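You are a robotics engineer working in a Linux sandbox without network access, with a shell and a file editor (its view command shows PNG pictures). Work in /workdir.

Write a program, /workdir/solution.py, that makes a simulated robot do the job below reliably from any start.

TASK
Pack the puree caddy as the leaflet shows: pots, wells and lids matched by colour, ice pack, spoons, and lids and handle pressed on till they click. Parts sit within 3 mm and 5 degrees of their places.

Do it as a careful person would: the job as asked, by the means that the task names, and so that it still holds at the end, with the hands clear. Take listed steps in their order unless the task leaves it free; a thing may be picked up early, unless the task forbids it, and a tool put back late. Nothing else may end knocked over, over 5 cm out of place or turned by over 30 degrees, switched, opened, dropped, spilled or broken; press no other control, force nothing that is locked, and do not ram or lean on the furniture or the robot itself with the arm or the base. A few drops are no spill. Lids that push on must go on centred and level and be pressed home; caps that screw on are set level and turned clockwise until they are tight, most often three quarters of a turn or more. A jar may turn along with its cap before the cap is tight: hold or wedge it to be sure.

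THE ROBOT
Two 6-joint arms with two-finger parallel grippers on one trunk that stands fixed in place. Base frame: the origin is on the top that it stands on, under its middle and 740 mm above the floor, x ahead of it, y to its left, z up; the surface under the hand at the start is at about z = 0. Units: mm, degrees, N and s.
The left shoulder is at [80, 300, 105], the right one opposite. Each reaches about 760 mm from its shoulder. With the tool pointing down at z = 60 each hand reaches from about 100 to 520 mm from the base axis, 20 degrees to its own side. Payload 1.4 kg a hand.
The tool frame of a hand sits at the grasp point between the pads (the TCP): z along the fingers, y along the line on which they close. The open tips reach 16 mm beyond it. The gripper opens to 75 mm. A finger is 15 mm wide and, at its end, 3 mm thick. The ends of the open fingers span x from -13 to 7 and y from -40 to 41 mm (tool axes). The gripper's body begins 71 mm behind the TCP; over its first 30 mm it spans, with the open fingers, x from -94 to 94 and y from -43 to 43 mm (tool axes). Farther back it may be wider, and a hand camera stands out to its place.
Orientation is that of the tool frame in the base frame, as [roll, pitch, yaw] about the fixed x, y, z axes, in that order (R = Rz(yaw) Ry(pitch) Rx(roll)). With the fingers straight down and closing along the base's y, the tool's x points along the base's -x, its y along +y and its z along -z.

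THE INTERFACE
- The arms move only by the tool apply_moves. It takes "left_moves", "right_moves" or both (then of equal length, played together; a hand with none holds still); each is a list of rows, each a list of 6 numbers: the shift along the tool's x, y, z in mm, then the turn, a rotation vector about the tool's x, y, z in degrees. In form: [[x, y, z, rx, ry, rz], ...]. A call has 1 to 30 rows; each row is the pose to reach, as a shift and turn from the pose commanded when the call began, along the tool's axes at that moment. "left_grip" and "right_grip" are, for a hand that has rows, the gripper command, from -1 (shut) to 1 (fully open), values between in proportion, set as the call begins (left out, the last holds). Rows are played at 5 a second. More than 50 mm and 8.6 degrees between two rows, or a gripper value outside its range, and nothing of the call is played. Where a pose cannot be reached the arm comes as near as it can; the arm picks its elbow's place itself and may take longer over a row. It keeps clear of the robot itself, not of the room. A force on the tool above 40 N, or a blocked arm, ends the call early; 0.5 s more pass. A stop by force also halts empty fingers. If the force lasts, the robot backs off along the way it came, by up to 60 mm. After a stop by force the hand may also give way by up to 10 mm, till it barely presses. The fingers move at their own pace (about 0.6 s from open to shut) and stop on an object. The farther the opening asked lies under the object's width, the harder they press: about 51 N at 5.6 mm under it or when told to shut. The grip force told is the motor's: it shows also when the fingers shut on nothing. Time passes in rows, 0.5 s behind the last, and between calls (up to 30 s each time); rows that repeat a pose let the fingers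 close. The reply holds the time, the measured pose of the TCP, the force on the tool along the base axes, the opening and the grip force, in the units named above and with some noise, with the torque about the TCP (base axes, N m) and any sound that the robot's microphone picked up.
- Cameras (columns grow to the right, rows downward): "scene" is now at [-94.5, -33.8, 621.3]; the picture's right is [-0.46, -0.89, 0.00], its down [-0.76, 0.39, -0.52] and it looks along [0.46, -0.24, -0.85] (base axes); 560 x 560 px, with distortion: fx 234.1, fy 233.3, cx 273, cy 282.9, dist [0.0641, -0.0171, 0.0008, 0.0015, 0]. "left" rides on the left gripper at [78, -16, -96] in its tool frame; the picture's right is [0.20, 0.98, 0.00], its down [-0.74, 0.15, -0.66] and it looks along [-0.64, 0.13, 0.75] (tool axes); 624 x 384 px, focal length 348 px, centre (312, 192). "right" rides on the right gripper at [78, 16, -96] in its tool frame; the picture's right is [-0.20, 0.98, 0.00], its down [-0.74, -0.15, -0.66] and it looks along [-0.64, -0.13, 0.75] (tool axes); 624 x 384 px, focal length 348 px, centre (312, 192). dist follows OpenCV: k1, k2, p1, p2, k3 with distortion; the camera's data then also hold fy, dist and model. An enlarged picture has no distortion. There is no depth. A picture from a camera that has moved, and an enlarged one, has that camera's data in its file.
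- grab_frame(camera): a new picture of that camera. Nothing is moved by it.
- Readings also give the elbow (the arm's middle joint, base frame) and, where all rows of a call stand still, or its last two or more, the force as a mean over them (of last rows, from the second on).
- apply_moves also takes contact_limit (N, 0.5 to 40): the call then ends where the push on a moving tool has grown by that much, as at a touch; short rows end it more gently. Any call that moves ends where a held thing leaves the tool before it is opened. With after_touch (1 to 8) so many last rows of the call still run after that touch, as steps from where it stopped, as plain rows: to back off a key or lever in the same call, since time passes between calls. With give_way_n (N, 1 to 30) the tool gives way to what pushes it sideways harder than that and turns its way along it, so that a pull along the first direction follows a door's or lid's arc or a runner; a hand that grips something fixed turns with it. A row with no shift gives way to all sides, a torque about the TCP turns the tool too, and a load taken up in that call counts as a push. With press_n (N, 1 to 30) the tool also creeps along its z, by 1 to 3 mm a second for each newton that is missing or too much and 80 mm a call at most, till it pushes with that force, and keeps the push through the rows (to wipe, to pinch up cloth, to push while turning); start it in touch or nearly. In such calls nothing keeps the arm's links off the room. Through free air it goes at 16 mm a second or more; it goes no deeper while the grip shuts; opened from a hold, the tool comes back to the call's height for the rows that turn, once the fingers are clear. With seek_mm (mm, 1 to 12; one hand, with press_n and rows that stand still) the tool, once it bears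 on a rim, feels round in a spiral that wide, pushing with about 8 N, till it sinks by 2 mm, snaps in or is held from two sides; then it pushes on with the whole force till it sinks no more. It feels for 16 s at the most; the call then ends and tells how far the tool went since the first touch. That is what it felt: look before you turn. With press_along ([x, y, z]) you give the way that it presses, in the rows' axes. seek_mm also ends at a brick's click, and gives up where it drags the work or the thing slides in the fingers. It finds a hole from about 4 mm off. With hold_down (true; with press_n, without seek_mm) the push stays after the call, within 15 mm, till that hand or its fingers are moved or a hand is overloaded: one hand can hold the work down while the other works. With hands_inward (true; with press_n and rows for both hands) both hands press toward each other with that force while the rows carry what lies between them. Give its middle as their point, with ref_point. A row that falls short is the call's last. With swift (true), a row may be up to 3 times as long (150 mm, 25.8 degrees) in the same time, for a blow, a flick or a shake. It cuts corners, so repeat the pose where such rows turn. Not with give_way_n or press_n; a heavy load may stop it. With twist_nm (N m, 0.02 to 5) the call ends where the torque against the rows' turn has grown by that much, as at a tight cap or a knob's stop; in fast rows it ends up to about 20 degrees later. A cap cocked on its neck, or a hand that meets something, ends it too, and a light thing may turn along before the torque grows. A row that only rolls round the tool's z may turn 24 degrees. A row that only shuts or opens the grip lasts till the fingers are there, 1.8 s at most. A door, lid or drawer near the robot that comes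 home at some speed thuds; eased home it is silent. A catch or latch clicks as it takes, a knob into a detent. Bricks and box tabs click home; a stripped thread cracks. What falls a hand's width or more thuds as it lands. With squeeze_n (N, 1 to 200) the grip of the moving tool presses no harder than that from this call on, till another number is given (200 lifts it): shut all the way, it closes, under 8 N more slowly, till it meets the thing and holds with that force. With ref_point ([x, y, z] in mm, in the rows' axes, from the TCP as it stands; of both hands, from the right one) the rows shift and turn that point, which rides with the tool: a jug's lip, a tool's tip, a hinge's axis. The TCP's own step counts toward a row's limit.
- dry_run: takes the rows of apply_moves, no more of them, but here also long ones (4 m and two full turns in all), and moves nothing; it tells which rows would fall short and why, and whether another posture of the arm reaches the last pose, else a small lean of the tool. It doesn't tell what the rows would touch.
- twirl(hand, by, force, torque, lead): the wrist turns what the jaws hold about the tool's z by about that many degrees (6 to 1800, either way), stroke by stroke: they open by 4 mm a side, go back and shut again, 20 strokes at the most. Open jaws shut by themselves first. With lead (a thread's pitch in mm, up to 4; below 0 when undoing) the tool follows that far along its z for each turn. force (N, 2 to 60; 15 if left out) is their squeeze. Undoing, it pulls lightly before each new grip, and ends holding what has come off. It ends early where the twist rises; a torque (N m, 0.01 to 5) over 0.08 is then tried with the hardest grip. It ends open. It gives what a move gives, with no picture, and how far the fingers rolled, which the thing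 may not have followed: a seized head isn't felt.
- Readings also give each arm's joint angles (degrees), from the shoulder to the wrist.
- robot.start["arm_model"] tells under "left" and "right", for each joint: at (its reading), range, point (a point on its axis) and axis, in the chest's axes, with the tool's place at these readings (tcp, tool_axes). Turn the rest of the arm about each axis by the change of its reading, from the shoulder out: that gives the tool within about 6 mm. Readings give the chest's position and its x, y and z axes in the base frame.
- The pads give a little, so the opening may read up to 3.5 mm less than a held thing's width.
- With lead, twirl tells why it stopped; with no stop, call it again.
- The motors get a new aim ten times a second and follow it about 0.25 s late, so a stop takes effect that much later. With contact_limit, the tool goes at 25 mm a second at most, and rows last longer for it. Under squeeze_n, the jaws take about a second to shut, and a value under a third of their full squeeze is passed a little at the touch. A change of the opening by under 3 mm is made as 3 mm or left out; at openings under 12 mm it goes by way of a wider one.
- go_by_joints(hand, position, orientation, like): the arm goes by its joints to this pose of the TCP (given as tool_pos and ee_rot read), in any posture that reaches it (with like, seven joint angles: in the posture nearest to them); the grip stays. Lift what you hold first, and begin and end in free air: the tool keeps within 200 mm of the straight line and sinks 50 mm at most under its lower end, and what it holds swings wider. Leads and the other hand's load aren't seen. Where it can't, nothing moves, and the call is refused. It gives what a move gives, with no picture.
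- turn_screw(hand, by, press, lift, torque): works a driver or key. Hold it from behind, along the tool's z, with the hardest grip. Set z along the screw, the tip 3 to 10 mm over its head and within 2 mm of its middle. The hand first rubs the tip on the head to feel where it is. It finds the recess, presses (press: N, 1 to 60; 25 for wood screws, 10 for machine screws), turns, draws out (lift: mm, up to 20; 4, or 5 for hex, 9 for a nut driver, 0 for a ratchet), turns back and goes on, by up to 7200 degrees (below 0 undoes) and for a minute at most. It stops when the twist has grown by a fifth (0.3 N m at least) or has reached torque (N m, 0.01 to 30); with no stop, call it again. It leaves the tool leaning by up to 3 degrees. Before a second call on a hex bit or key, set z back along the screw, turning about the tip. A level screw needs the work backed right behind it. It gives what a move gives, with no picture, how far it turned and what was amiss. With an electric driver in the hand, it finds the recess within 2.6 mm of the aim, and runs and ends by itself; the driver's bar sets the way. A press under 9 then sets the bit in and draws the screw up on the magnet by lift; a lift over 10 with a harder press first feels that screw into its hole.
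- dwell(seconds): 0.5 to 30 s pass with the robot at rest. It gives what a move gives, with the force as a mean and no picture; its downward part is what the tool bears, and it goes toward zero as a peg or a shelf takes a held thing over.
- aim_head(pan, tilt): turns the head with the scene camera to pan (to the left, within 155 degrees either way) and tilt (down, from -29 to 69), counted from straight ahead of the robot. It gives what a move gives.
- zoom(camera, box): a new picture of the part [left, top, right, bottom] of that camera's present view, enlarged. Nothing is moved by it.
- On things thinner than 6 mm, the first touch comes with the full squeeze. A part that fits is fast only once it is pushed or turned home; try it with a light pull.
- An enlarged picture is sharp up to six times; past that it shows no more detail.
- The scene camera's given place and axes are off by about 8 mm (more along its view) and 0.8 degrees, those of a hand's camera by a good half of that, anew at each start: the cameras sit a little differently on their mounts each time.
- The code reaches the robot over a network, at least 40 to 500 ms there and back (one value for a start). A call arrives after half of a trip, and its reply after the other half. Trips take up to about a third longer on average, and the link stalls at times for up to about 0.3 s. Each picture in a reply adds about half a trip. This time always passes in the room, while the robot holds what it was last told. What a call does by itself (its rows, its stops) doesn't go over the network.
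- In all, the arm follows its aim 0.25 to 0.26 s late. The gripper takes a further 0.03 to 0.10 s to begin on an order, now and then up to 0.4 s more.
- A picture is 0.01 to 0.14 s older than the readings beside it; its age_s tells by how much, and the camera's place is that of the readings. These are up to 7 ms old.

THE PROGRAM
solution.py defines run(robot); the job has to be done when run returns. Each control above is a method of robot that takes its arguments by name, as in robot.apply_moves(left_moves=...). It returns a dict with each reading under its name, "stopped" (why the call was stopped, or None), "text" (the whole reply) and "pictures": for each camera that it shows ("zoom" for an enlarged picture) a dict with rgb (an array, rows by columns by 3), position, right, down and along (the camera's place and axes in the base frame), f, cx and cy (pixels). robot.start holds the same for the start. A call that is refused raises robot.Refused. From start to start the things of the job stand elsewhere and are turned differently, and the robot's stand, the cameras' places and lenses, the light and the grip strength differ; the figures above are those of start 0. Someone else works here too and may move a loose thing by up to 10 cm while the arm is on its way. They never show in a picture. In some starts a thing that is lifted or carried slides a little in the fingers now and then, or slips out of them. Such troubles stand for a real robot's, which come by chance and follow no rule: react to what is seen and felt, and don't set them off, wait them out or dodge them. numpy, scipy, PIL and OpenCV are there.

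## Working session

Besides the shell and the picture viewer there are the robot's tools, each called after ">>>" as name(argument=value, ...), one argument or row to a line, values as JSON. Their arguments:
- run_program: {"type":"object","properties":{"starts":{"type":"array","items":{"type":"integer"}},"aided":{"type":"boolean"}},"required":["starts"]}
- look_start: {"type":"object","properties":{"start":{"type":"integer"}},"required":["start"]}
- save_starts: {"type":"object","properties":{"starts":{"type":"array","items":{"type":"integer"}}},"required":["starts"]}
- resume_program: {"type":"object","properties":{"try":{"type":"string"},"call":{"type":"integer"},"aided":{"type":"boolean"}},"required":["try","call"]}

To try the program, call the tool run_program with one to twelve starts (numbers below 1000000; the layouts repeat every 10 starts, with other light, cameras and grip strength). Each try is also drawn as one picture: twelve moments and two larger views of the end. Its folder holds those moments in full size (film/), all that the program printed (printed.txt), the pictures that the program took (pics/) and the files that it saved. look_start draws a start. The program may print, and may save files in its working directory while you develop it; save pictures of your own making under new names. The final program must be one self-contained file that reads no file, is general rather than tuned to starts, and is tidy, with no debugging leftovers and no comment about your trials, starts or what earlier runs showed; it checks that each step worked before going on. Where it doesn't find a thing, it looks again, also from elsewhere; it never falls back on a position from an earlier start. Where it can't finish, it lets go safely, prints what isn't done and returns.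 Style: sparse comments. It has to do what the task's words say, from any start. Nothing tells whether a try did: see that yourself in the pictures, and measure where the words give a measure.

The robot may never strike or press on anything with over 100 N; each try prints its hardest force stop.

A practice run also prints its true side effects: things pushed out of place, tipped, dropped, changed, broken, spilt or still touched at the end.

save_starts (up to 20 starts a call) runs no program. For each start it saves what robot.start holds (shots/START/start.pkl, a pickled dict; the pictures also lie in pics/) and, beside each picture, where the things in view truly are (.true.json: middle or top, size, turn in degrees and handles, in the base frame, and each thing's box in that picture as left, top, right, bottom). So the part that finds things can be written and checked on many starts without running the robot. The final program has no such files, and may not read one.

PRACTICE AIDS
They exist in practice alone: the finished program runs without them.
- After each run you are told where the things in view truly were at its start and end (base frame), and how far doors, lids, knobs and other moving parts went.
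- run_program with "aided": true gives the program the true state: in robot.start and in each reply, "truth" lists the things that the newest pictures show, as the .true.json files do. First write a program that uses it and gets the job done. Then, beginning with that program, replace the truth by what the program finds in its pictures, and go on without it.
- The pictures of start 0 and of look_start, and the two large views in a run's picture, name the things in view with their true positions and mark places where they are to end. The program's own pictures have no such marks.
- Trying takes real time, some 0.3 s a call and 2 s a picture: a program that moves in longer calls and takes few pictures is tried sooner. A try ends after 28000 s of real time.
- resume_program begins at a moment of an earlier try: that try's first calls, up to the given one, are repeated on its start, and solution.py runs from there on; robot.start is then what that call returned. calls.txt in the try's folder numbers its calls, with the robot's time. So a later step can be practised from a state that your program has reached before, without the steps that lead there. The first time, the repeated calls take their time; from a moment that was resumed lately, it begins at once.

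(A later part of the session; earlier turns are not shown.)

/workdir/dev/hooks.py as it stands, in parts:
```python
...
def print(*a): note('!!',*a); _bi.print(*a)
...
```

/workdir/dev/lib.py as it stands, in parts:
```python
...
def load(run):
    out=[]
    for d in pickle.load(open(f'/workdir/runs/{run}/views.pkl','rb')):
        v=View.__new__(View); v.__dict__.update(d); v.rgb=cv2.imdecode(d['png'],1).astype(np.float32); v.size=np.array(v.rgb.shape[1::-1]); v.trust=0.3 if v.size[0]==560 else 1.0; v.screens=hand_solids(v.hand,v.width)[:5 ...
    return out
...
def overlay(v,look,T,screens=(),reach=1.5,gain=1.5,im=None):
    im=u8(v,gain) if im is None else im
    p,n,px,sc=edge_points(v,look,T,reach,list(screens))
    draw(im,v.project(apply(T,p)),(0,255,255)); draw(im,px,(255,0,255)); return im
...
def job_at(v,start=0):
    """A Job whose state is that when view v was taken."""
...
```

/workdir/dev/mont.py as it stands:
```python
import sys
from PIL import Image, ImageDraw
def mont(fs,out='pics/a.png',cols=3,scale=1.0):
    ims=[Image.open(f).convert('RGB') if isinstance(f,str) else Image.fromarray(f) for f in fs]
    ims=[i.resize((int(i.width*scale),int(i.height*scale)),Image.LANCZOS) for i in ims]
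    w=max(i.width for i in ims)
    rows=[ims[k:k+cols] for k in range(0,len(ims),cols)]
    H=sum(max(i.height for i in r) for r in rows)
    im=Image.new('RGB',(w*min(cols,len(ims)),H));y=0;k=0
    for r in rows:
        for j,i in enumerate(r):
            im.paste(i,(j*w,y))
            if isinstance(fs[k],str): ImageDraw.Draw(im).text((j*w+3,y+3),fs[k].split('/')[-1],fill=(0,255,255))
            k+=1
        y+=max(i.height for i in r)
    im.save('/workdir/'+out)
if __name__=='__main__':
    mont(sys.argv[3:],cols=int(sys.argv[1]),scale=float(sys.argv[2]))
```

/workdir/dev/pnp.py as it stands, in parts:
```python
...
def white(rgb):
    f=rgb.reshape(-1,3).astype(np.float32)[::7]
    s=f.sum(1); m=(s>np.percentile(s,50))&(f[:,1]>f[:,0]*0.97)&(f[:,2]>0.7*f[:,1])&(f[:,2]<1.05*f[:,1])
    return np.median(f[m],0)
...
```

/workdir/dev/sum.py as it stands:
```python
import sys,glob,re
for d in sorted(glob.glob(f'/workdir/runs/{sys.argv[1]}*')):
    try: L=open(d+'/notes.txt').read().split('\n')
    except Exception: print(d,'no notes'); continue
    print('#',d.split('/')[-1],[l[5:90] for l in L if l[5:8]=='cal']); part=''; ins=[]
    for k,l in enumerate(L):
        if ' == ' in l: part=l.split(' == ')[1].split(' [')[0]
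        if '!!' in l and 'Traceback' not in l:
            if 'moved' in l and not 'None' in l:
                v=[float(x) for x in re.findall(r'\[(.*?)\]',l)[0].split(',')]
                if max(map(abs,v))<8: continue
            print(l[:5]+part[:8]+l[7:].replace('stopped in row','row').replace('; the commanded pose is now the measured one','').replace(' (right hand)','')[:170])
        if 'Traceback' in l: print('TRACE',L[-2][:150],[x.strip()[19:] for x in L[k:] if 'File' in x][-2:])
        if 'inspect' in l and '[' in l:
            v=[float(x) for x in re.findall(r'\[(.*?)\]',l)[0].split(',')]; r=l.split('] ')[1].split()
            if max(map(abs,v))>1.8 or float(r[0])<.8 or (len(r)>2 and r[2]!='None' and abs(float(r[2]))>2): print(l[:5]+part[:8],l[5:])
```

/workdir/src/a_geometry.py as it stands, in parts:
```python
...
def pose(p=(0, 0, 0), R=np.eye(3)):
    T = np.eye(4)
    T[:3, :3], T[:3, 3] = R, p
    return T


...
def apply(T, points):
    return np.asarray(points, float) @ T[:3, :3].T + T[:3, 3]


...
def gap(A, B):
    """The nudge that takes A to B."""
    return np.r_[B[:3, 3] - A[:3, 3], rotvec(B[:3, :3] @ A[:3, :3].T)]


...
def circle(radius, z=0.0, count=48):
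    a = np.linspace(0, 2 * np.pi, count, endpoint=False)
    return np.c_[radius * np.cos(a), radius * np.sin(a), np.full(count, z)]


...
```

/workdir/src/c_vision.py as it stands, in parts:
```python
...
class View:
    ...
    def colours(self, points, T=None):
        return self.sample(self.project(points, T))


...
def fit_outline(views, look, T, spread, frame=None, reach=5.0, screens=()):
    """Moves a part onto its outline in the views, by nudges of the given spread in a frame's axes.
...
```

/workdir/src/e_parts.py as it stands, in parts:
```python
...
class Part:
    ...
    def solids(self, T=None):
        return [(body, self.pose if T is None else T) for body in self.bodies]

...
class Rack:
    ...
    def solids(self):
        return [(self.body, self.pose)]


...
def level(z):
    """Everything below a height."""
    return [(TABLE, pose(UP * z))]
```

```bash
cd /workdir; python3 dev/sum.py 014
```

```text
# 014_start2 ['cal [279.8,-234.4,30.] -93.49 15 [3.,3.5,2.6,1.2,0.7,1.2]']
  44  no visit [279.8,-183.8,100.,-0.,-22.,-90.]
  74 carrot pmeasure_held [-1.4,-0.5,1.6,-0.3,-2.2,-1.]
  81 carrot pmeasure_held [2.7,-0.8,-2.1,0.3,2.4,-0.]
# 014_start21 ['cal [284.9,-239.6,30.] -94.85 14 [2.9,3.4,3.6,1.2,1.1,1.3]']
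  30  no visit [215.2,-240.,90.,0.,-22.,0.]
  36  no visit [284.7,-189.6,100.,-0.,-22.,-90.]
  96 carrot p   inspect [1.,-0.4,-0.6,-0.1,0.2,0.] 0.66 126.00 0.00
 143 plum pot moved ice pack [-8.3,-4.,-0.3,-3.7]
 190 banana p moved banana pot None
 198 banana p moved banana pot None
 202 banana p moved banana pot None
 210 banana p moved banana pot None
 218 banana p moved banana pot None
 226 banana p moved banana pot None
 226 banana p the banana pot was not where it had shown
 286 banana p   inspect [-1.,-0.1,-0.6,-0.,-0.1,-0.] 0.27 48.00
 286 banana p the banana pot does not sit in its place
 295 banana p moved banana pot None
 299 banana p moved banana pot None
 308 banana p moved banana pot None
 313 banana p moved banana pot None
 318 banana p moved banana pot None
 322 banana p moved banana pot None
 322 banana p the banana pot was not where it had shown
 332 banana p moved banana pot None
 337 banana p moved banana pot None
 342 banana p moved banana pot None
 346 banana p moved banana pot None
 351 banana p moved banana pot None
 356 banana p moved banana pot None
 356 banana p the banana pot was not where it had shown
TRACE  [' line 1336, in _pk2', ' line 1276, in pack']
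# 014_start24 ['cal [262.9,-241.7,30.] -89.58 13 [3.2,3.3,2.7,0.9,0.8,1.2]']
  24  no visit [213.2,-261.,70.,0.,0.,25.]
  30  no visit [193.2,-241.,90.,0.,-22.,0.]
  36  no visit [263.,-191.,100.,-0.,-22.,-90.]
 408 ice pack the ice pack is not between the fingers
 431 ice packmeasure_held [-2.1,0.3,-6.6,-0.1,-0.4,0.]
 442 ice packmeasure_held [1.7,-0.2,4.2,-0.2,0.3,-0.3]
# 014_start6 ['cal [220.3,-244.1,30.] -90.93 9 [2.7,2.6,1.2,0.6,0.7,1.5]']
  15  cal [214.5,-242.2,30.] -89.56
  15  no visit [134.5,-372.2,130.,0.,0.,50.]
  15  no visit [154.6,-322.2,80.,0.,8.,45.]
  27  no visit [170.9,-263.7,70.,0.,0.,25.]
  27  no visit [141.4,-243.8,145.,0.,0.,0.]
  33  no visit [151.4,-243.8,90.,0.,-22.,0.]
  39  no visit [219.7,-193.9,100.,-0.,-22.,-90.]
  42  no visit [230.2,-153.8,135.,-0.,-20.,-70.]
 241 banana p lower False [0.1,0.2,28.1,0.,0.1,0.4] [-1.5,0.2,-0.3]
 290 banana p lower False [0.6,-0.,30.6,0.,-0.,0.1] [-0.3,1.1,-0.6]
 332 banana p lower False [-0.6,0.4,26.3,0.1,0.2,0.6] [-0.7,-1.1,-0.4]
 380 banana p lower False [0.1,-0.7,33.1,0.1,-0.,0.2] [0.,-0.1,-1.2]
 423 banana p lower False [-0.7,0.2,27.7,0.1,0.,0.] [-0.3,0.7,-1.1]
 472 banana p lower False [1.9,-0.5,30.2,-0.1,-0.1,-0.2] [0.2,0.1,-1.2]
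 516 banana p lower False [0.1,0.9,21.,0.2,0.,-0.1] [0.4,-0.1,-0.3]
 564 banana p lower False [1.3,0.3,34.1,-0.1,0.2,-0.2] [0.1,0.1,-0.4]
 565 banana p the banana pot would not go home
 612 banana p lower False [0.7,-0.4,30.8,0.,-0.2,-0.2] [0.9,-0.5,-0.6]
 660 banana p lower False [0.8,0.1,28.1,-0.,0.1,0.] [-0.6,0.1,-1.2]
 703 banana p lower False [0.5,-0.4,26.,-0.,-0.2,-0.] [-0.7,-1.1,-0.7]
 751 banana p lower False [0.9,-0.6,31.6,-0.,0.1,0.5] [0.,-0.2,-1.]
 795 banana p lower False [0.2,-0.,26.2,0.1,-0.1,-0.1] [0.1,0.2,-1.1]
 844 banana p lower False [1.,0.5,30.8,0.,0.1,-0.4] [-0.7,0.6,0.]
 886 banana p lower False [0.2,-0.3,20.9,-0.,0.2,0.1] [-0.5,0.1,0.1]
 935 banana p lower False [1.1,-0.3,34.2,0.1,0.,-0.1] [0.4,-0.6,-0.1]
 936 banana p the banana pot would not go home
 979 banana p lower False [-0.,-0.4,27.7,-0.,0.2,-0.6] [0.9,0.3,-0.2]
1028 banana p lower False [0.3,0.4,27.8,-0.,0.1,0.1] [-1.2,0.1,-0.8]
1071 banana p lower False [0.3,-0.4,24.5,-0.,0.3,-0.1] [0.,-0.3,-0.8]
1120 banana p lower False [0.6,0.,31.7,0.,0.,0.3] [0.8,-0.6,0.2]
1164 banana p lower False [-0.1,0.3,26.9,-0.,-0.1,0.] [-0.7,0.8,-0.8]
1213 banana p lower False [0.8,0.6,31.4,-0.,-0.2,-0.1] [0.6,0.7,-0.5]
1256 banana p lower False [-0.2,-0.8,23.2,-0.1,0.1,-0.2] [0.8,-0.3,-0.3]
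1304 banana p lower False [1.1,-1.7,35.6,0.1,-0.1,0.] [-1.1,-0.3,-0.6]
1305 banana p the banana pot would not go home
1352 banana p lower False [0.3,0.9,32.,0.2,0.1,-0.1] [0.3,-0.2,-1.1]
1401 banana p lower False [0.6,-0.4,29.3,-0.3,0.,0.3] [-0.7,-0.4,-0.4]
1445 banana p lower False [-0.2,0.8,27.2,0.1,-0.,0.4] [-0.9,-0.3,-0.5]
1493 banana p lower False [0.9,0.3,33.,-0.,-0.2,-0.1] [-0.1,0.5,-1.1]
1535 banana p lower False [0.,0.4,28.,-0.1,-0.,0.2] [-0.2,-1.,-0.2]
1583 banana p lower False [0.4,0.3,31.5,-0.1,0.1,-0.1] [-0.9,-0.1,-0.7]
1628 banana p lower False [-0.2,0.6,23.4,0.1,0.1,0.5] [1.1,-0.5,-0.6]
1677 banana p lower False [1.,-0.2,35.3,0.1,0.,-0.2] [0.8,-0.3,-0.2]
1678 banana p the banana pot would not go home
TRACE  [' line 1336, in _pk2', ' line 1276, in pack']
# 014_start7 ['cal [301.5,-226.4,30.] -96.32 15 [2.7,3.1,1.8,1.,0.5,1.]']
  54  no visit [301.5,-176.1,100.,-0.,-22.,-90.]
 160 pea potmeasure_held [2.,0.5,-2.7,-0.,1.7,-0.]
 279 banana pmeasure_held [-1.8,-0.2,-2.6,-0.4,-0.3,0.]
 284 banana p STOP row 5: the held thing left the tool [217.9,-17.9,125.4] [0.6,2.9,0.4] 24.40
 286 banana p the banana pot slipped out of the fingers
 321 banana pmeasure_held [-0.,0.7,3.6,0.1,-0.7,-0.]
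 533 yellow l the yellow lid is not between the fingers
 818 handle the handle is not between the fingers
 837 handle the handle is not between the fingers
 854 handle the handle is not between the fingers
 874 handle the handle is not between the fingers
TRACE  [' line 1336, in _pk2', ' line 1276, in pack']
# 014_start8 ['cal [307.3,-237.9,30.] -94.77 14 [3.6,3.4,2.4,1.2,0.8,1.3]']
  41  no visit [306.7,-187.6,100.,-0.,-22.,-90.]
  43  no visit [316.9,-148.1,135.,-0.,-20.,-70.]
 327 purple lmeasure_held [-0.1,-1.5,1.9,0.3,-5.,-0.]
 334 purple lmeasure_held [-1.3,1.7,-2.5,-0.3,4.7,-0.]
 442 ice packmeasure_held [2.4,-0.1,3.,-0.9,-2.,-0.5]
 535 near spomeasure_held [2.4,-0.6,-2.7,0.1,-0.2,0.1]
 593 handlemeasure_held [2.2,-1.8,-0.4,-0.6,-1.5,-0.2]
```

```bash
cd /workdir/dev && grep -n "banana pot \[" ../runs/014_start6/notes.txt | head -2; sed -n '236,239p' ../runs/014_start6/calls.txt | cut -c1-400; cat > t.py <<'E'
from lib import *
ims=[]
vs=load('014_start21')
i=[i for i,v in enumerate(vs) if v.tag=='check_round' and v.part=='banana pot'][0]
k=[i for i,v in enumerate(vs) if v.tag=='caddy_views' and v.part=='banana pot'][-1]
for a in (i,k,i+1,k+1):
    v=vs[a]; j=job_at(v,1); p=j.P['banana pot']; print(v.white)
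    T,sh,l=fit_outline([v],p.look,p.pose,[3,3,1,0,0,0],screens=j.sight.solids(p)); print(sh,l)
    im=overlay(v,p.look,T,j.sight.solids(p),2,1); ims.append(im)
    c=v.colours(apply(T,circle(15,44)[None]))/v.white; print(np.median(cv2.cvtColor(c.astype(np.float32),cv2.COLOR_RGB2HSV)[0],0))
mont(ims,'pics/a.png',2,1)
E
python3 t.py
```

```text
34: 190 == banana pot [258.5,78.5,14.3] -58.62 yaw -18 lean 0 twist 0
236 271.7 s apply_moves
237 272.6 s apply_moves
238 273.5 s apply_moves
239 274.4 s apply_moves
[254.97 254.94 254.95]
0.07692307692307693 10.0
[59.23  0.65  1.  ]
[254.97 254.94 254.95]
0.0 0.0
[60.06  0.48  1.  ]
[121.15 129.09 111.8 ]
1.0 42.0
[45.5   0.76  0.89]
[121.15 129.09 111.8 ]
0.96 48.0
[44.43  0.7   1.1 ]
```

View /workdir/pics/a.png

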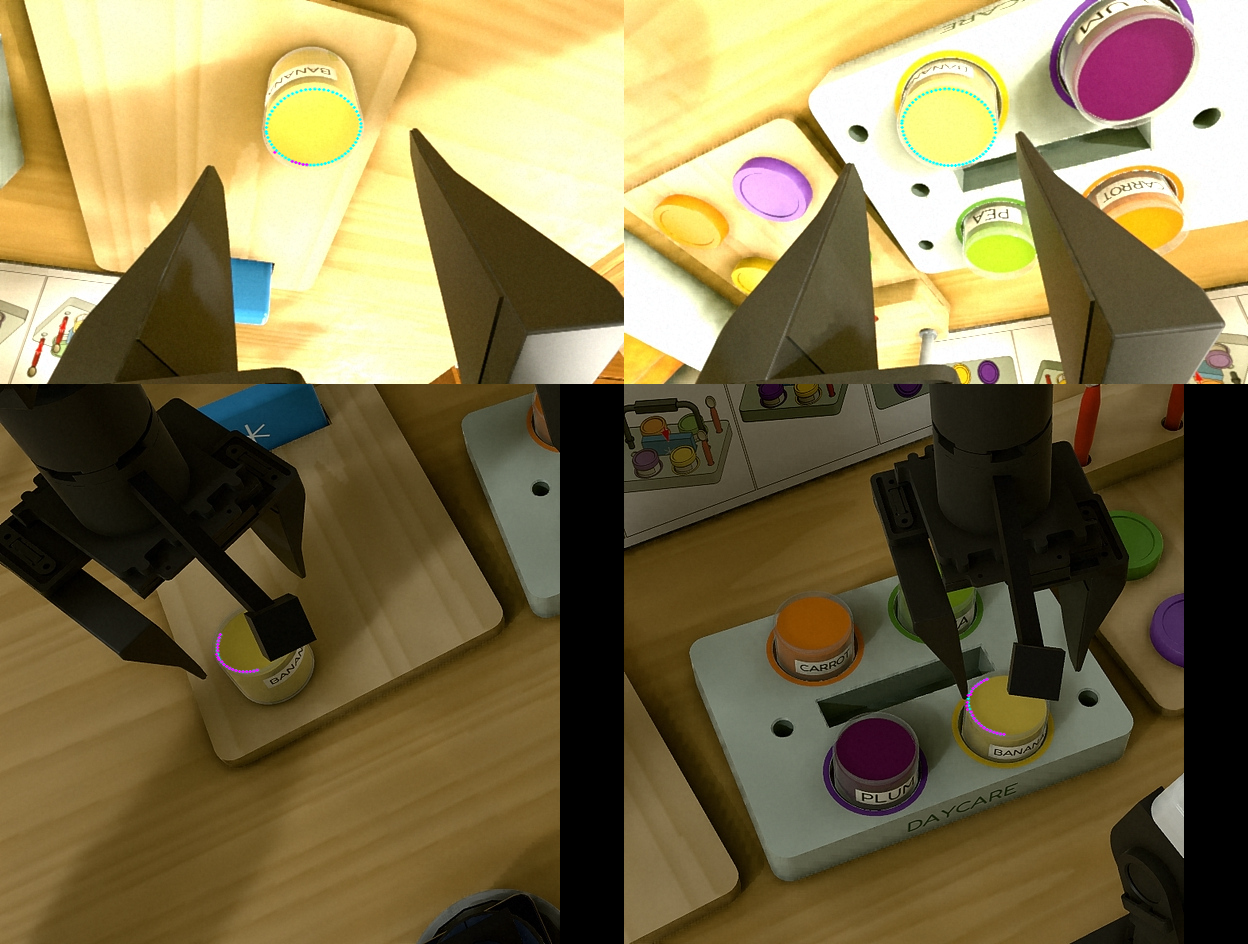

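```bash
cd /workdir/dev && cat > t.py <<'E'
from lib import *
ims=[]
for run,name in (('014_start7','yellow lid'),('014_start7','handle'),('014_start24','ice pack'),('014_start8','handle')):
    vs=load(run)
    v=[v for v in vs if v.tag=='pick' and v.part==name][0]
    j=job_at(v,1); p=j.P[name]; scr=j.sight.solids(p)+level(p.pose[2,3]+p.sunk)
    T,sh,l=fit_outline([v],p.look,p.pose,[6,6,.7,0,0,4*(not p.round)],screens=scr); print(sh,l,gap(p.pose,T),v.white)
    ims.append(overlay(v,p.look,p.pose,scr,4,1))
mont(ims,'pics/a.png',2,1)
for d in sorted(glob.glob('/workdir/runs/01[2-4]*')):
    vs=load(d.split('/')[-1]); h=[v for v in vs if v.size[0]!=560][-1]; s=[v for v in vs if v.size[0]==560][-1]
    s=[v for v in vs if v.size[0]==560 and v.tag in('caddy_views','track_caddy')][-1]; out=[]
    for n,z in (('orange lid',12),('yellow lid',12)):
        out.append(np.median(s.colours(apply(s.poses[n],circle(15,z)[None]))[0]/s.white,0))
    print(d[-11:],h.white.round(),s.white.round(),*out)
E
python3 t.py
```

```text
0.5833333333333334 56.0 [-3.    0.39 -0.25  0.    0.    0.  ] [156.64 155.62 128.51]
0.5357142857142857 90.0 [ 0.33  0.89 -0.41  0.    0.    0.35] [156.64 155.62 128.51]
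0.5147058823529411 70.0 [1.19 1.1  0.09 0.   0.   0.21] [192.15 189.12 161.56]
0.8421052631578947 128.0 [ 0.28 -2.96  0.35  0.    0.    0.15] [207.54 198.4  167.07]
/012_start0 [133. 136. 122.] [141. 143. 123.] [1.11 0.6  0.26] [1.19 0.93 0.12]
/012_start1 [201. 203. 172.] [149. 153. 129.] [nan nan nan] [nan nan nan]
/013_start1 [202. 205. 173.] [149. 153. 129.] [1.16 0.6  0.03] [1.2  0.95 0.13]
/013_start2 [136. 150. 136.] [138. 141. 121.] [1.15 0.59 0.03] [1.25 0.98 0.09]
/013_start3 [158. 157. 137.] [136. 140. 120.] [1.16 0.6  0.04] [1.17 0.92 0.1 ]
/013_start5 [173. 173. 149.] [149. 146. 125.] [1.03 0.62 0.45] [1.18 0.93 0.11]
/014_start2 [137. 151. 137.] [138. 141. 121.] [1.03 0.62 0.39] [1.2  0.95 0.1 ]
014_start21 [255. 255. 255.] [121. 129. 112.] [nan nan nan] [nan nan nan]
014_start24 [192. 189. 162.] [152. 152. 124.] [1.1  0.59 0.05] [1.11 0.88 0.11]
/014_start6 [221. 218. 187.] [168. 157. 127.] [nan nan nan] [0.82 0.62 0.07]
/014_start7 [157. 156. 129.] [138. 138. 114.] [1.2  0.61 0.02] [1.19 0.94 0.08]
/014_start8 [208. 198. 167.] [175. 179. 156.] [0.8  0.61 0.53] [1.15 0.91 0.15]
```

View /workdir/pics/a.png

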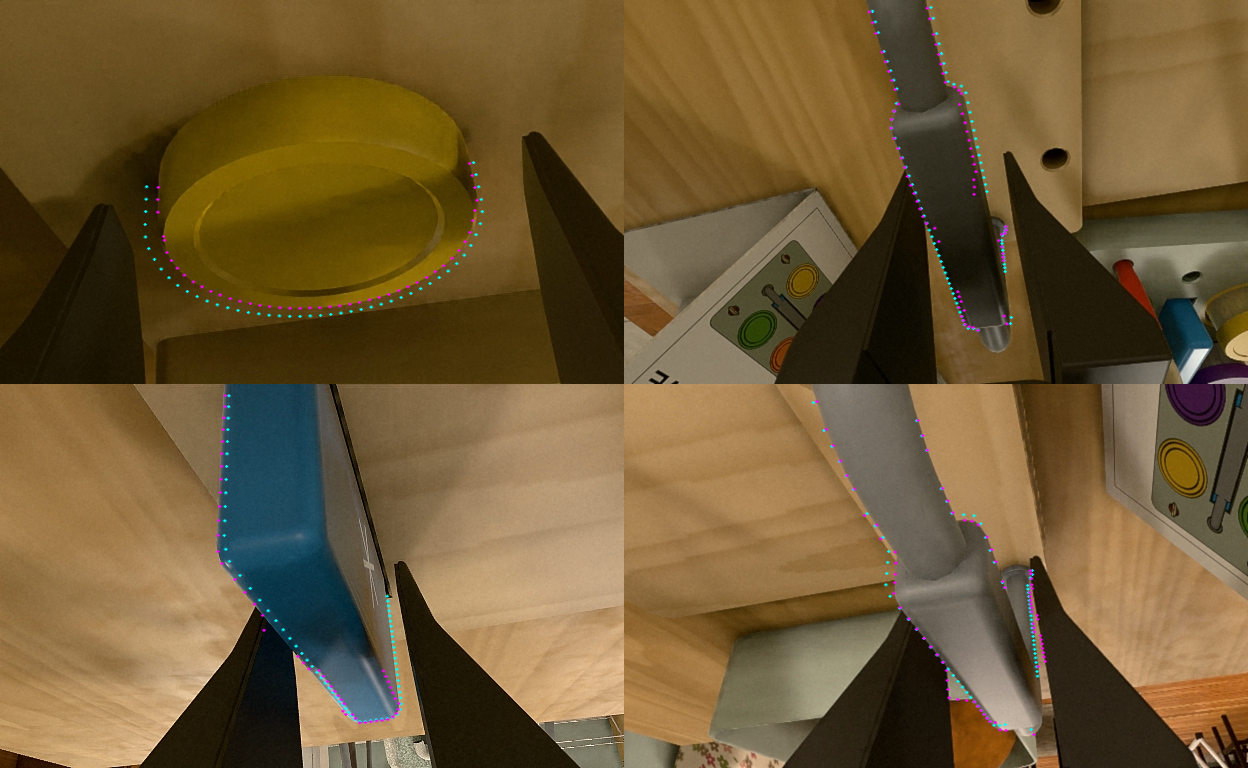

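```bash
cd /workdir; wc -l src/*.py dev/*.py; cat src/a_geometry.py src/b_arm.py
```

```text
   152 src/a_geometry.py
   186 src/b_arm.py
   217 src/c_vision.py
    69 src/d_caddy.py
   130 src/e_parts.py
   195 src/f_sight.py
    96 src/g_plan.py
   240 src/h_job.py
    10 dev/an1.py
    26 dev/base0.py
    27 dev/cols.py
    93 dev/d_caddy_rings.py
    43 dev/errfit.py
    36 dev/exp1.py
    18 dev/exp2.py
    41 dev/exp3.py
    62 dev/exp4.py
    18 dev/geo.py
    55 dev/hooks.py
    31 dev/kin.py
    15 dev/lab1.py
    17 dev/lab2.py
    54 dev/lib.py
     4 dev/main.py
    18 dev/mont.py
    83 dev/pnp.py
    16 dev/sum.py
    15 dev/t.py
  1967 total
"""Packs the puree caddy with the right arm: pots, lids, ice pack, spoons, handle.

The arm and both cameras are first calibrated on the caddy's coloured rings. Each part is then
measured by fitting its outline to pictures: where it stands, in the fingers, and in its place.
Lengths are in mm and angles in degrees; poses are 4x4 matrices in a frame level with the table.
"""
import itertools

import cv2
import numpy as np
from numpy.linalg import inv, norm
from scipy.ndimage import gaussian_filter1d
from scipy.optimize import least_squares, nnls
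from scipy.spatial import ConvexHull
from scipy.spatial.transform import Rotation

UP = np.array([0.0, 0.0, 1.0])
FINGERS_DOWN = np.diag([-1.0, 1.0, -1.0])


class Trouble(Exception):
    """A step did not work."""


# ---------------------------------------------------------------- geometry

def rot(vector):
    return cv2.Rodrigues(np.radians(np.asarray(vector, float)))[0]


def rotvec(R):
    return Rotation.from_matrix(R).as_rotvec(degrees=True)


def pose(p=(0, 0, 0), R=np.eye(3)):
    T = np.eye(4)
    T[:3, :3], T[:3, 3] = R, p
    return T


def upright(p, yaw=0.0):
    return pose(p, rot(UP * yaw))


def apply(T, points):
    return np.asarray(points, float) @ T[:3, :3].T + T[:3, 3]


def nudge(T, x):
    """T shifted by x[:3] and turned about its own origin by x[3:], both in the outer axes."""
    return pose(T[:3, 3] + x[:3], rot(x[3:]) @ T[:3, :3])


def gap(A, B):
    """The nudge that takes A to B."""
    return np.r_[B[:3, 3] - A[:3, 3], rotvec(B[:3, :3] @ A[:3, :3].T)]


def raised(T, height):
    return pose(UP * height) @ T


def yaw_of(T):
    return np.degrees(np.arctan2(T[1, 0], T[0, 0]))


def tilt_of(T):
    return np.degrees(np.arccos(np.clip(T[2, 2], -1, 1)))


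def wrap(angle, period=360.0):
    return (angle + period / 2) % period - period / 2


def hand_pose(p, yaw, lean=0.0):
    """Fingers down, the camera looking along yaw, the tips leaning that way too."""
    return from_hand_angles(np.r_[p, 0, -lean, yaw])


def hand_angles(T):
    """A hand pose as position, swing and yaw; straight lines in these never pass the wrist's stop."""
    R = T[:3, :3] @ FINGERS_DOWN
    x, y, z, w = Rotation.from_matrix(R).as_quat()
    yaw = wrap(2 * np.degrees(np.arctan2(z, w)))
    return np.r_[T[:3, 3], rotvec(rot(-UP * yaw) @ R)[:2], yaw]


def from_hand_angles(x):
    return pose(x[:3], rot(UP * x[5]) @ rot([x[3], x[4], 0]) @ FINGERS_DOWN)


def circle(radius, z=0.0, count=48):
    a = np.linspace(0, 2 * np.pi, count, endpoint=False)
    return np.c_[radius * np.cos(a), radius * np.sin(a), np.full(count, z)]


def turned(*profile, count=48):
    """Vertices of a body of revolution, from (radius, z) pairs."""
    return np.vstack([circle(r, z, count) for r, z in profile])


def block(x, y, z, rounding=0.0):
    """Vertices of a box over three (low, high) ranges."""
    corners = np.array(list(itertools.product(*[(a + rounding, b - rounding) for a, b in (x, y, z)])), float)
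    if not rounding:
        return corners
    ball = turned(*[(np.cos(a), np.sin(a)) for a in np.radians(np.arange(-90, 91, 30))], count=12)
    return (corners[:, None] + rounding * ball).reshape(-1, 3)


def rod(a, b, radius):
    """Vertices of a cylinder between two points of the x-z plane."""
    a, b = np.array([a[0], 0, a[1]]), np.array([b[0], 0, b[1]])
    ring = circle(radius, count=24) @ rot([0, np.degrees(np.arctan2(*(b - a)[::2])), 0]).T
    return np.vstack([a + ring, b + ring])


class Solid:
    """A convex body."""

    def __init__(self, vertices):
        hull = ConvexHull(vertices)
        self.vertices = vertices[hull.vertices]
        self.faces = np.unique(hull.equations.round(4), axis=0)
        self.middle = np.r_[(vertices.min(0) + vertices.max(0)) / 2, 1]
        self.radius = norm(vertices - self.middle[:3], axis=1).max()

    def hides(self, points, eye, grow):
        """Which of the points the body hides from the eye."""
        start = points @ self.faces[:, :3].T + self.faces[:, 3] - grow
        rate = (eye - points) @ self.faces[:, :3].T
        cross = -start / np.where(abs(rate) < 1e-9, 1e-9, rate)
        enter = np.where(rate <= -1e-9, cross, 0).max(1).clip(0)
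        leave = np.where(rate > -1e-9, cross, 1).min(1)
        return enter < leave


def clearance(these, those, enough=20.0):
    """The least distance between two lists of placed solids."""
    these, those = ([apply(T, solid.vertices) for solid, T in group] for group in (these, those))
    boxes = np.array([[b.min(0), b.max(0)] for b in those])
    for a in these:
        apart = norm(np.maximum(boxes[:, 0] - a.max(0), a.min(0) - boxes[:, 1]).clip(0), axis=1)
        for i in np.argsort(apart):
            if apart[i] >= enough:
                break
            first = np.arange(len(a) + len(those[i])) < len(a)
            weights = np.vstack([np.vstack([a - a[0], a[0] - those[i]]).T, 2e3 * first, 2e3 * ~first])
            enough = min(enough, nnls(weights, np.array([0, 0, 0, 2e3, 2e3]), maxiter=5000)[1])
    return enough


# ---------------------------------------------------------------- the arm

FINGER = [(16, -12, 6, 3), (-2, -32, 6, 9), (-20, -60, 7, 15), (-46, -92, 7, 23), (-70, -94, 7, 25)]
FINGERS = [Solid(np.array([[x, side * y, z] for z, a, b, thick in FINGER[i:i + 3] for x in (a, b) for y in (0, thick)], float))
           for side in (1, -1) for i in (0, 2)]
PALM = Solid(block((-94, 7), (-45, 45), (-150, -58)))
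CAMERA = Solid(block((68, 102), (-1, 33), (-121, -87)))


def hand_solids(T, width):
    sides = [T @ pose([0, side * width / 2, 0]) for side in (1, 1, -1, -1)]
    return list(zip(FINGERS, sides)) + [(PALM, T), (CAMERA, T)]


class Kinematics:
    """The right arm's joints, and how far the true hand lies from where it is read."""

    # Base height and tilt, offsets of joints 2-6, their sag per N m, the camera's mount.
    PRIOR = np.array([0, 0.2, -1.1] + [0] * 5 + [0.06, 0.03, 0.5, 0.7, 0.3] + [0] * 6, float)
    SPREAD = np.array([8, 0.5, 0.6, 1, 1, 2, 2, 2.5] + [0.05, 0.08, 0.25, 0.3, 0.3] + [4] * 3 + [0.6] * 3)
    WEIGHTS = 9.81e-3 * np.array([1.3, 1.0, 0.4, 0.4, 0.7])

    def __init__(self, start):
        model = start["arm_model"]["right"]
        chest = pose(start["chest position"], np.array(start["chest axes"]).T)
        self.used = [i for i, axis in enumerate(model["axis"]) if any(axis)]
        axes = np.array(model["axis"])[self.used] @ chest[:3, :3].T
        self.axes = axes / norm(axes, axis=1, keepdims=True)
        self.points = apply(chest, np.array(model["point"])[self.used])
        self.at = np.array(model["at"])[self.used]
        self.low, self.high = np.array(model["range"])[self.used].T
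        self.home = chest @ pose(model["tcp"], Rotation.from_matrix(np.array(model["tool_axes"]).T).as_matrix())
        self.base = self.points[0]
        self.values = self.PRIOR.copy()

    def chain(self, q):
        T, axes, points = np.eye(4), [], []
        for axis, point, angle in zip(self.axes, self.points, q - self.at):
            axes.append(T[:3, :3] @ axis)
            points.append(apply(T, point))
            R = rot(axis * angle)
            T = T @ pose(point - R @ point, R)
        return T @ self.home, np.array(axes), np.array(points)

    def jacobian(self, q):
        T, axes, points = self.chain(q)
        return T, np.vstack([np.radians(np.cross(axes, T[:3, 3] - points)).T, axes.T])

    def error(self, q, values=None):
        """The transform from a read pose to the true one."""
        v = self.values if values is None else values
        T, axes, p = self.chain(q)
        masses = np.array([(p[1] + p[2]) / 2, (p[2] + p[3]) / 2, p[4], p[5], apply(T, [0, 0, -90])])
        torque = np.array([np.cross(self.WEIGHTS[i:] @ (masses[i:] - p[i + 1]), -UP) @ axes[i + 1] for i in range(5)])
        bent = self.chain(q + np.r_[0, v[3:8] + v[8:13] * torque])[0]
        pivot = pose(self.base + [220, 60, 0])
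        return pivot @ pose(UP * v[0], rot([v[1], v[2], 0])) @ inv(pivot) @ bent @ inv(T)

    def mount(self, values=None):
        v = self.values if values is None else values
        return pose(v[13:16], rot(v[16:19]))

    def fit(self, records, target):
        """Fits the errors, and the place of a level target, to its poses as the hand camera saw them."""
        noise = np.array([0.35, 0.35, 0.35, 0.12, 0.12, 0.12])

        def placed(x):
            return upright([x[0], x[1], target[2, 3]], x[2])

        def misses(x):
            return np.array([gap(placed(x), self.error(q, x[3:]) @ given @ self.mount(x[3:]) @ seen) for q, given, seen in records])

        start = np.r_[target[:2, 3], yaw_of(target), self.values]
        x = least_squares(lambda x: np.r_[(misses(x) / noise).ravel(), (x[3:] - self.PRIOR) / self.SPREAD,
                                          (x[:3] - start[:3]) / [8, 8, 1.5]], start, method="lm", max_nfev=150).x
        self.values = x[3:]
        return placed(x), misses(x)

    def solve(self, T):
        """Joint readings that put the true hand at T, or None; joint limits are not applied."""
        towards = np.degrees(np.arctan2(*(T[:3, 3] - self.base)[1::-1]))
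        q = np.array([towards, 10, 100, 65, 90, wrap(towards - yaw_of(T) - 180)])
        target = T
        for i in range(30):
            now, J = self.jacobian(q)
            miss = gap(now, target)
            if norm(miss) < 0.02:
                if target is not T:
                    return q
                target = inv(self.error(q)) @ T
                continue
            step = np.linalg.solve(J.T @ J + 1e-3 * np.eye(6), J.T @ miss)
            q = q + step * min(1, 25 / abs(step).max())
        return None

    def margin(self, T):
        """Degrees left to the nearest joint limit with the hand at T."""
        q = self.solve(T)
        if q is None:
            return -90.0
        return min((q - self.low).min(), (self.high - q).min(), q[2] - 28)


class Arm:
    """Moves the right hand to true poses."""

    def __init__(self, robot):
        self.robot = robot
        self.kin = Kinematics(robot.start)
        self.snaps = 0
        self.take(robot.start)
        self.command = self.read

    def take(self, reply):
        self.reply = reply
        self.snaps += "heard: snap" in reply.get("text", "")
        R = Rotation.from_euler("xyz", reply["right_ee_rot"], degrees=True).as_matrix()
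        self.read = pose(reply["right_tool_pos"], R)
        self.q = np.array(reply["right_joint angles"])[self.kin.used]
        self.width = reply["right_width"]
        self.force = np.array(reply.get("right_mean force", reply["right_wrist_force"]))

    @property
    def pose(self):
        return self.kin.error(self.q) @ self.read

    def as_read(self, T):
        q = self.kin.solve(T)
        return inv(self.kin.error(self.q if q is None else q)) @ T

    def play(self, commands, width=None, **options):
        """Plays commanded poses; returns why it stopped early, or None."""
        if width is not None:
            options["right_grip"] = float(np.clip(width / 37.5 - 1, -1, 1))
        for i in range(0, len(commands), 30):
            steps = [inv(self.command) @ C for C in commands[i:i + 30]]
            rows = [[float(x) for x in np.r_[S[:3, 3], rotvec(S[:3, :3])]] for S in steps]
            self.take(self.robot.apply_moves(right_moves=rows, **options))
            if self.reply["stopped"]:
                self.command = self.read
                return self.reply["stopped"]
            self.command = commands[i:i + 30][-1]
        return None

    def move(self, *targets, speed=150, **options):
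        """Straight lines through the targets, easing in and out."""
        knots = np.array([hand_angles(T) for T in [self.command] + [self.as_read(T) for T in targets]])
        legs = np.diff(knots, axis=0)
        rows = np.maximum(norm(legs[:, :3], axis=1) / (speed / 5), norm(legs[:, 3:], axis=1) / 6.5) + 1e-3
        ends = np.r_[0, np.cumsum(rows)]
        pace = np.ones(int(np.ceil(ends[-1])) + (ends[-1] > 0.5))
        pace[[0, -1]] = 0.5
        commands = [from_hand_angles([np.interp(s, ends, column) for column in knots.T])
                    for s in np.cumsum(pace) / pace.sum() * ends[-1]]
        return self.play(commands + commands[-1:], **options)

    def steer(self, T, point, rise=None, **options):
        """One step that works the trailing joints toward T, judged at a point that rides with the hand."""
        ride = pose(point)
        miss = gap(self.pose @ ride, T @ ride)
        miss[:3] *= 0.7 * min(1, 6 / (norm(miss[:3 if rise is None else 2]) + 1e-9))
        miss[3:] *= 0.5 * min(1, 4 / (norm(miss[3:]) + 1e-9))
        if rise is not None:
            miss[2] = rise
        return self.play([nudge(self.command @ ride, miss) @ inv(ride)] * 2, **options)

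    def settle(self, T, point=(0, 0, 0), tolerance=0.6, tries=10):
        for _ in range(tries):
            miss = gap(self.pose @ pose(point), T @ pose(point))
            if norm(miss[:3] * [1, 1, 0.6]) < tolerance and norm(miss[3:]) < tolerance + 0.3:
                return True
            if self.steer(T, point):
                break
        return False

    def grip(self, width, **options):
        self.play([self.command] * 5, width=width, **options)

    def solids(self):
        """The hand and the links, roughly."""
        joints = self.kin.chain(self.q)[2]
        ball = block((-45, 45), (-45, 45), (-45, 45), 40)
        links = [(Solid(np.vstack([ball + a, ball + b])), np.eye(4)) for a, b in zip(joints, joints[1:])]
        return hand_solids(self.pose, self.width) + links
```

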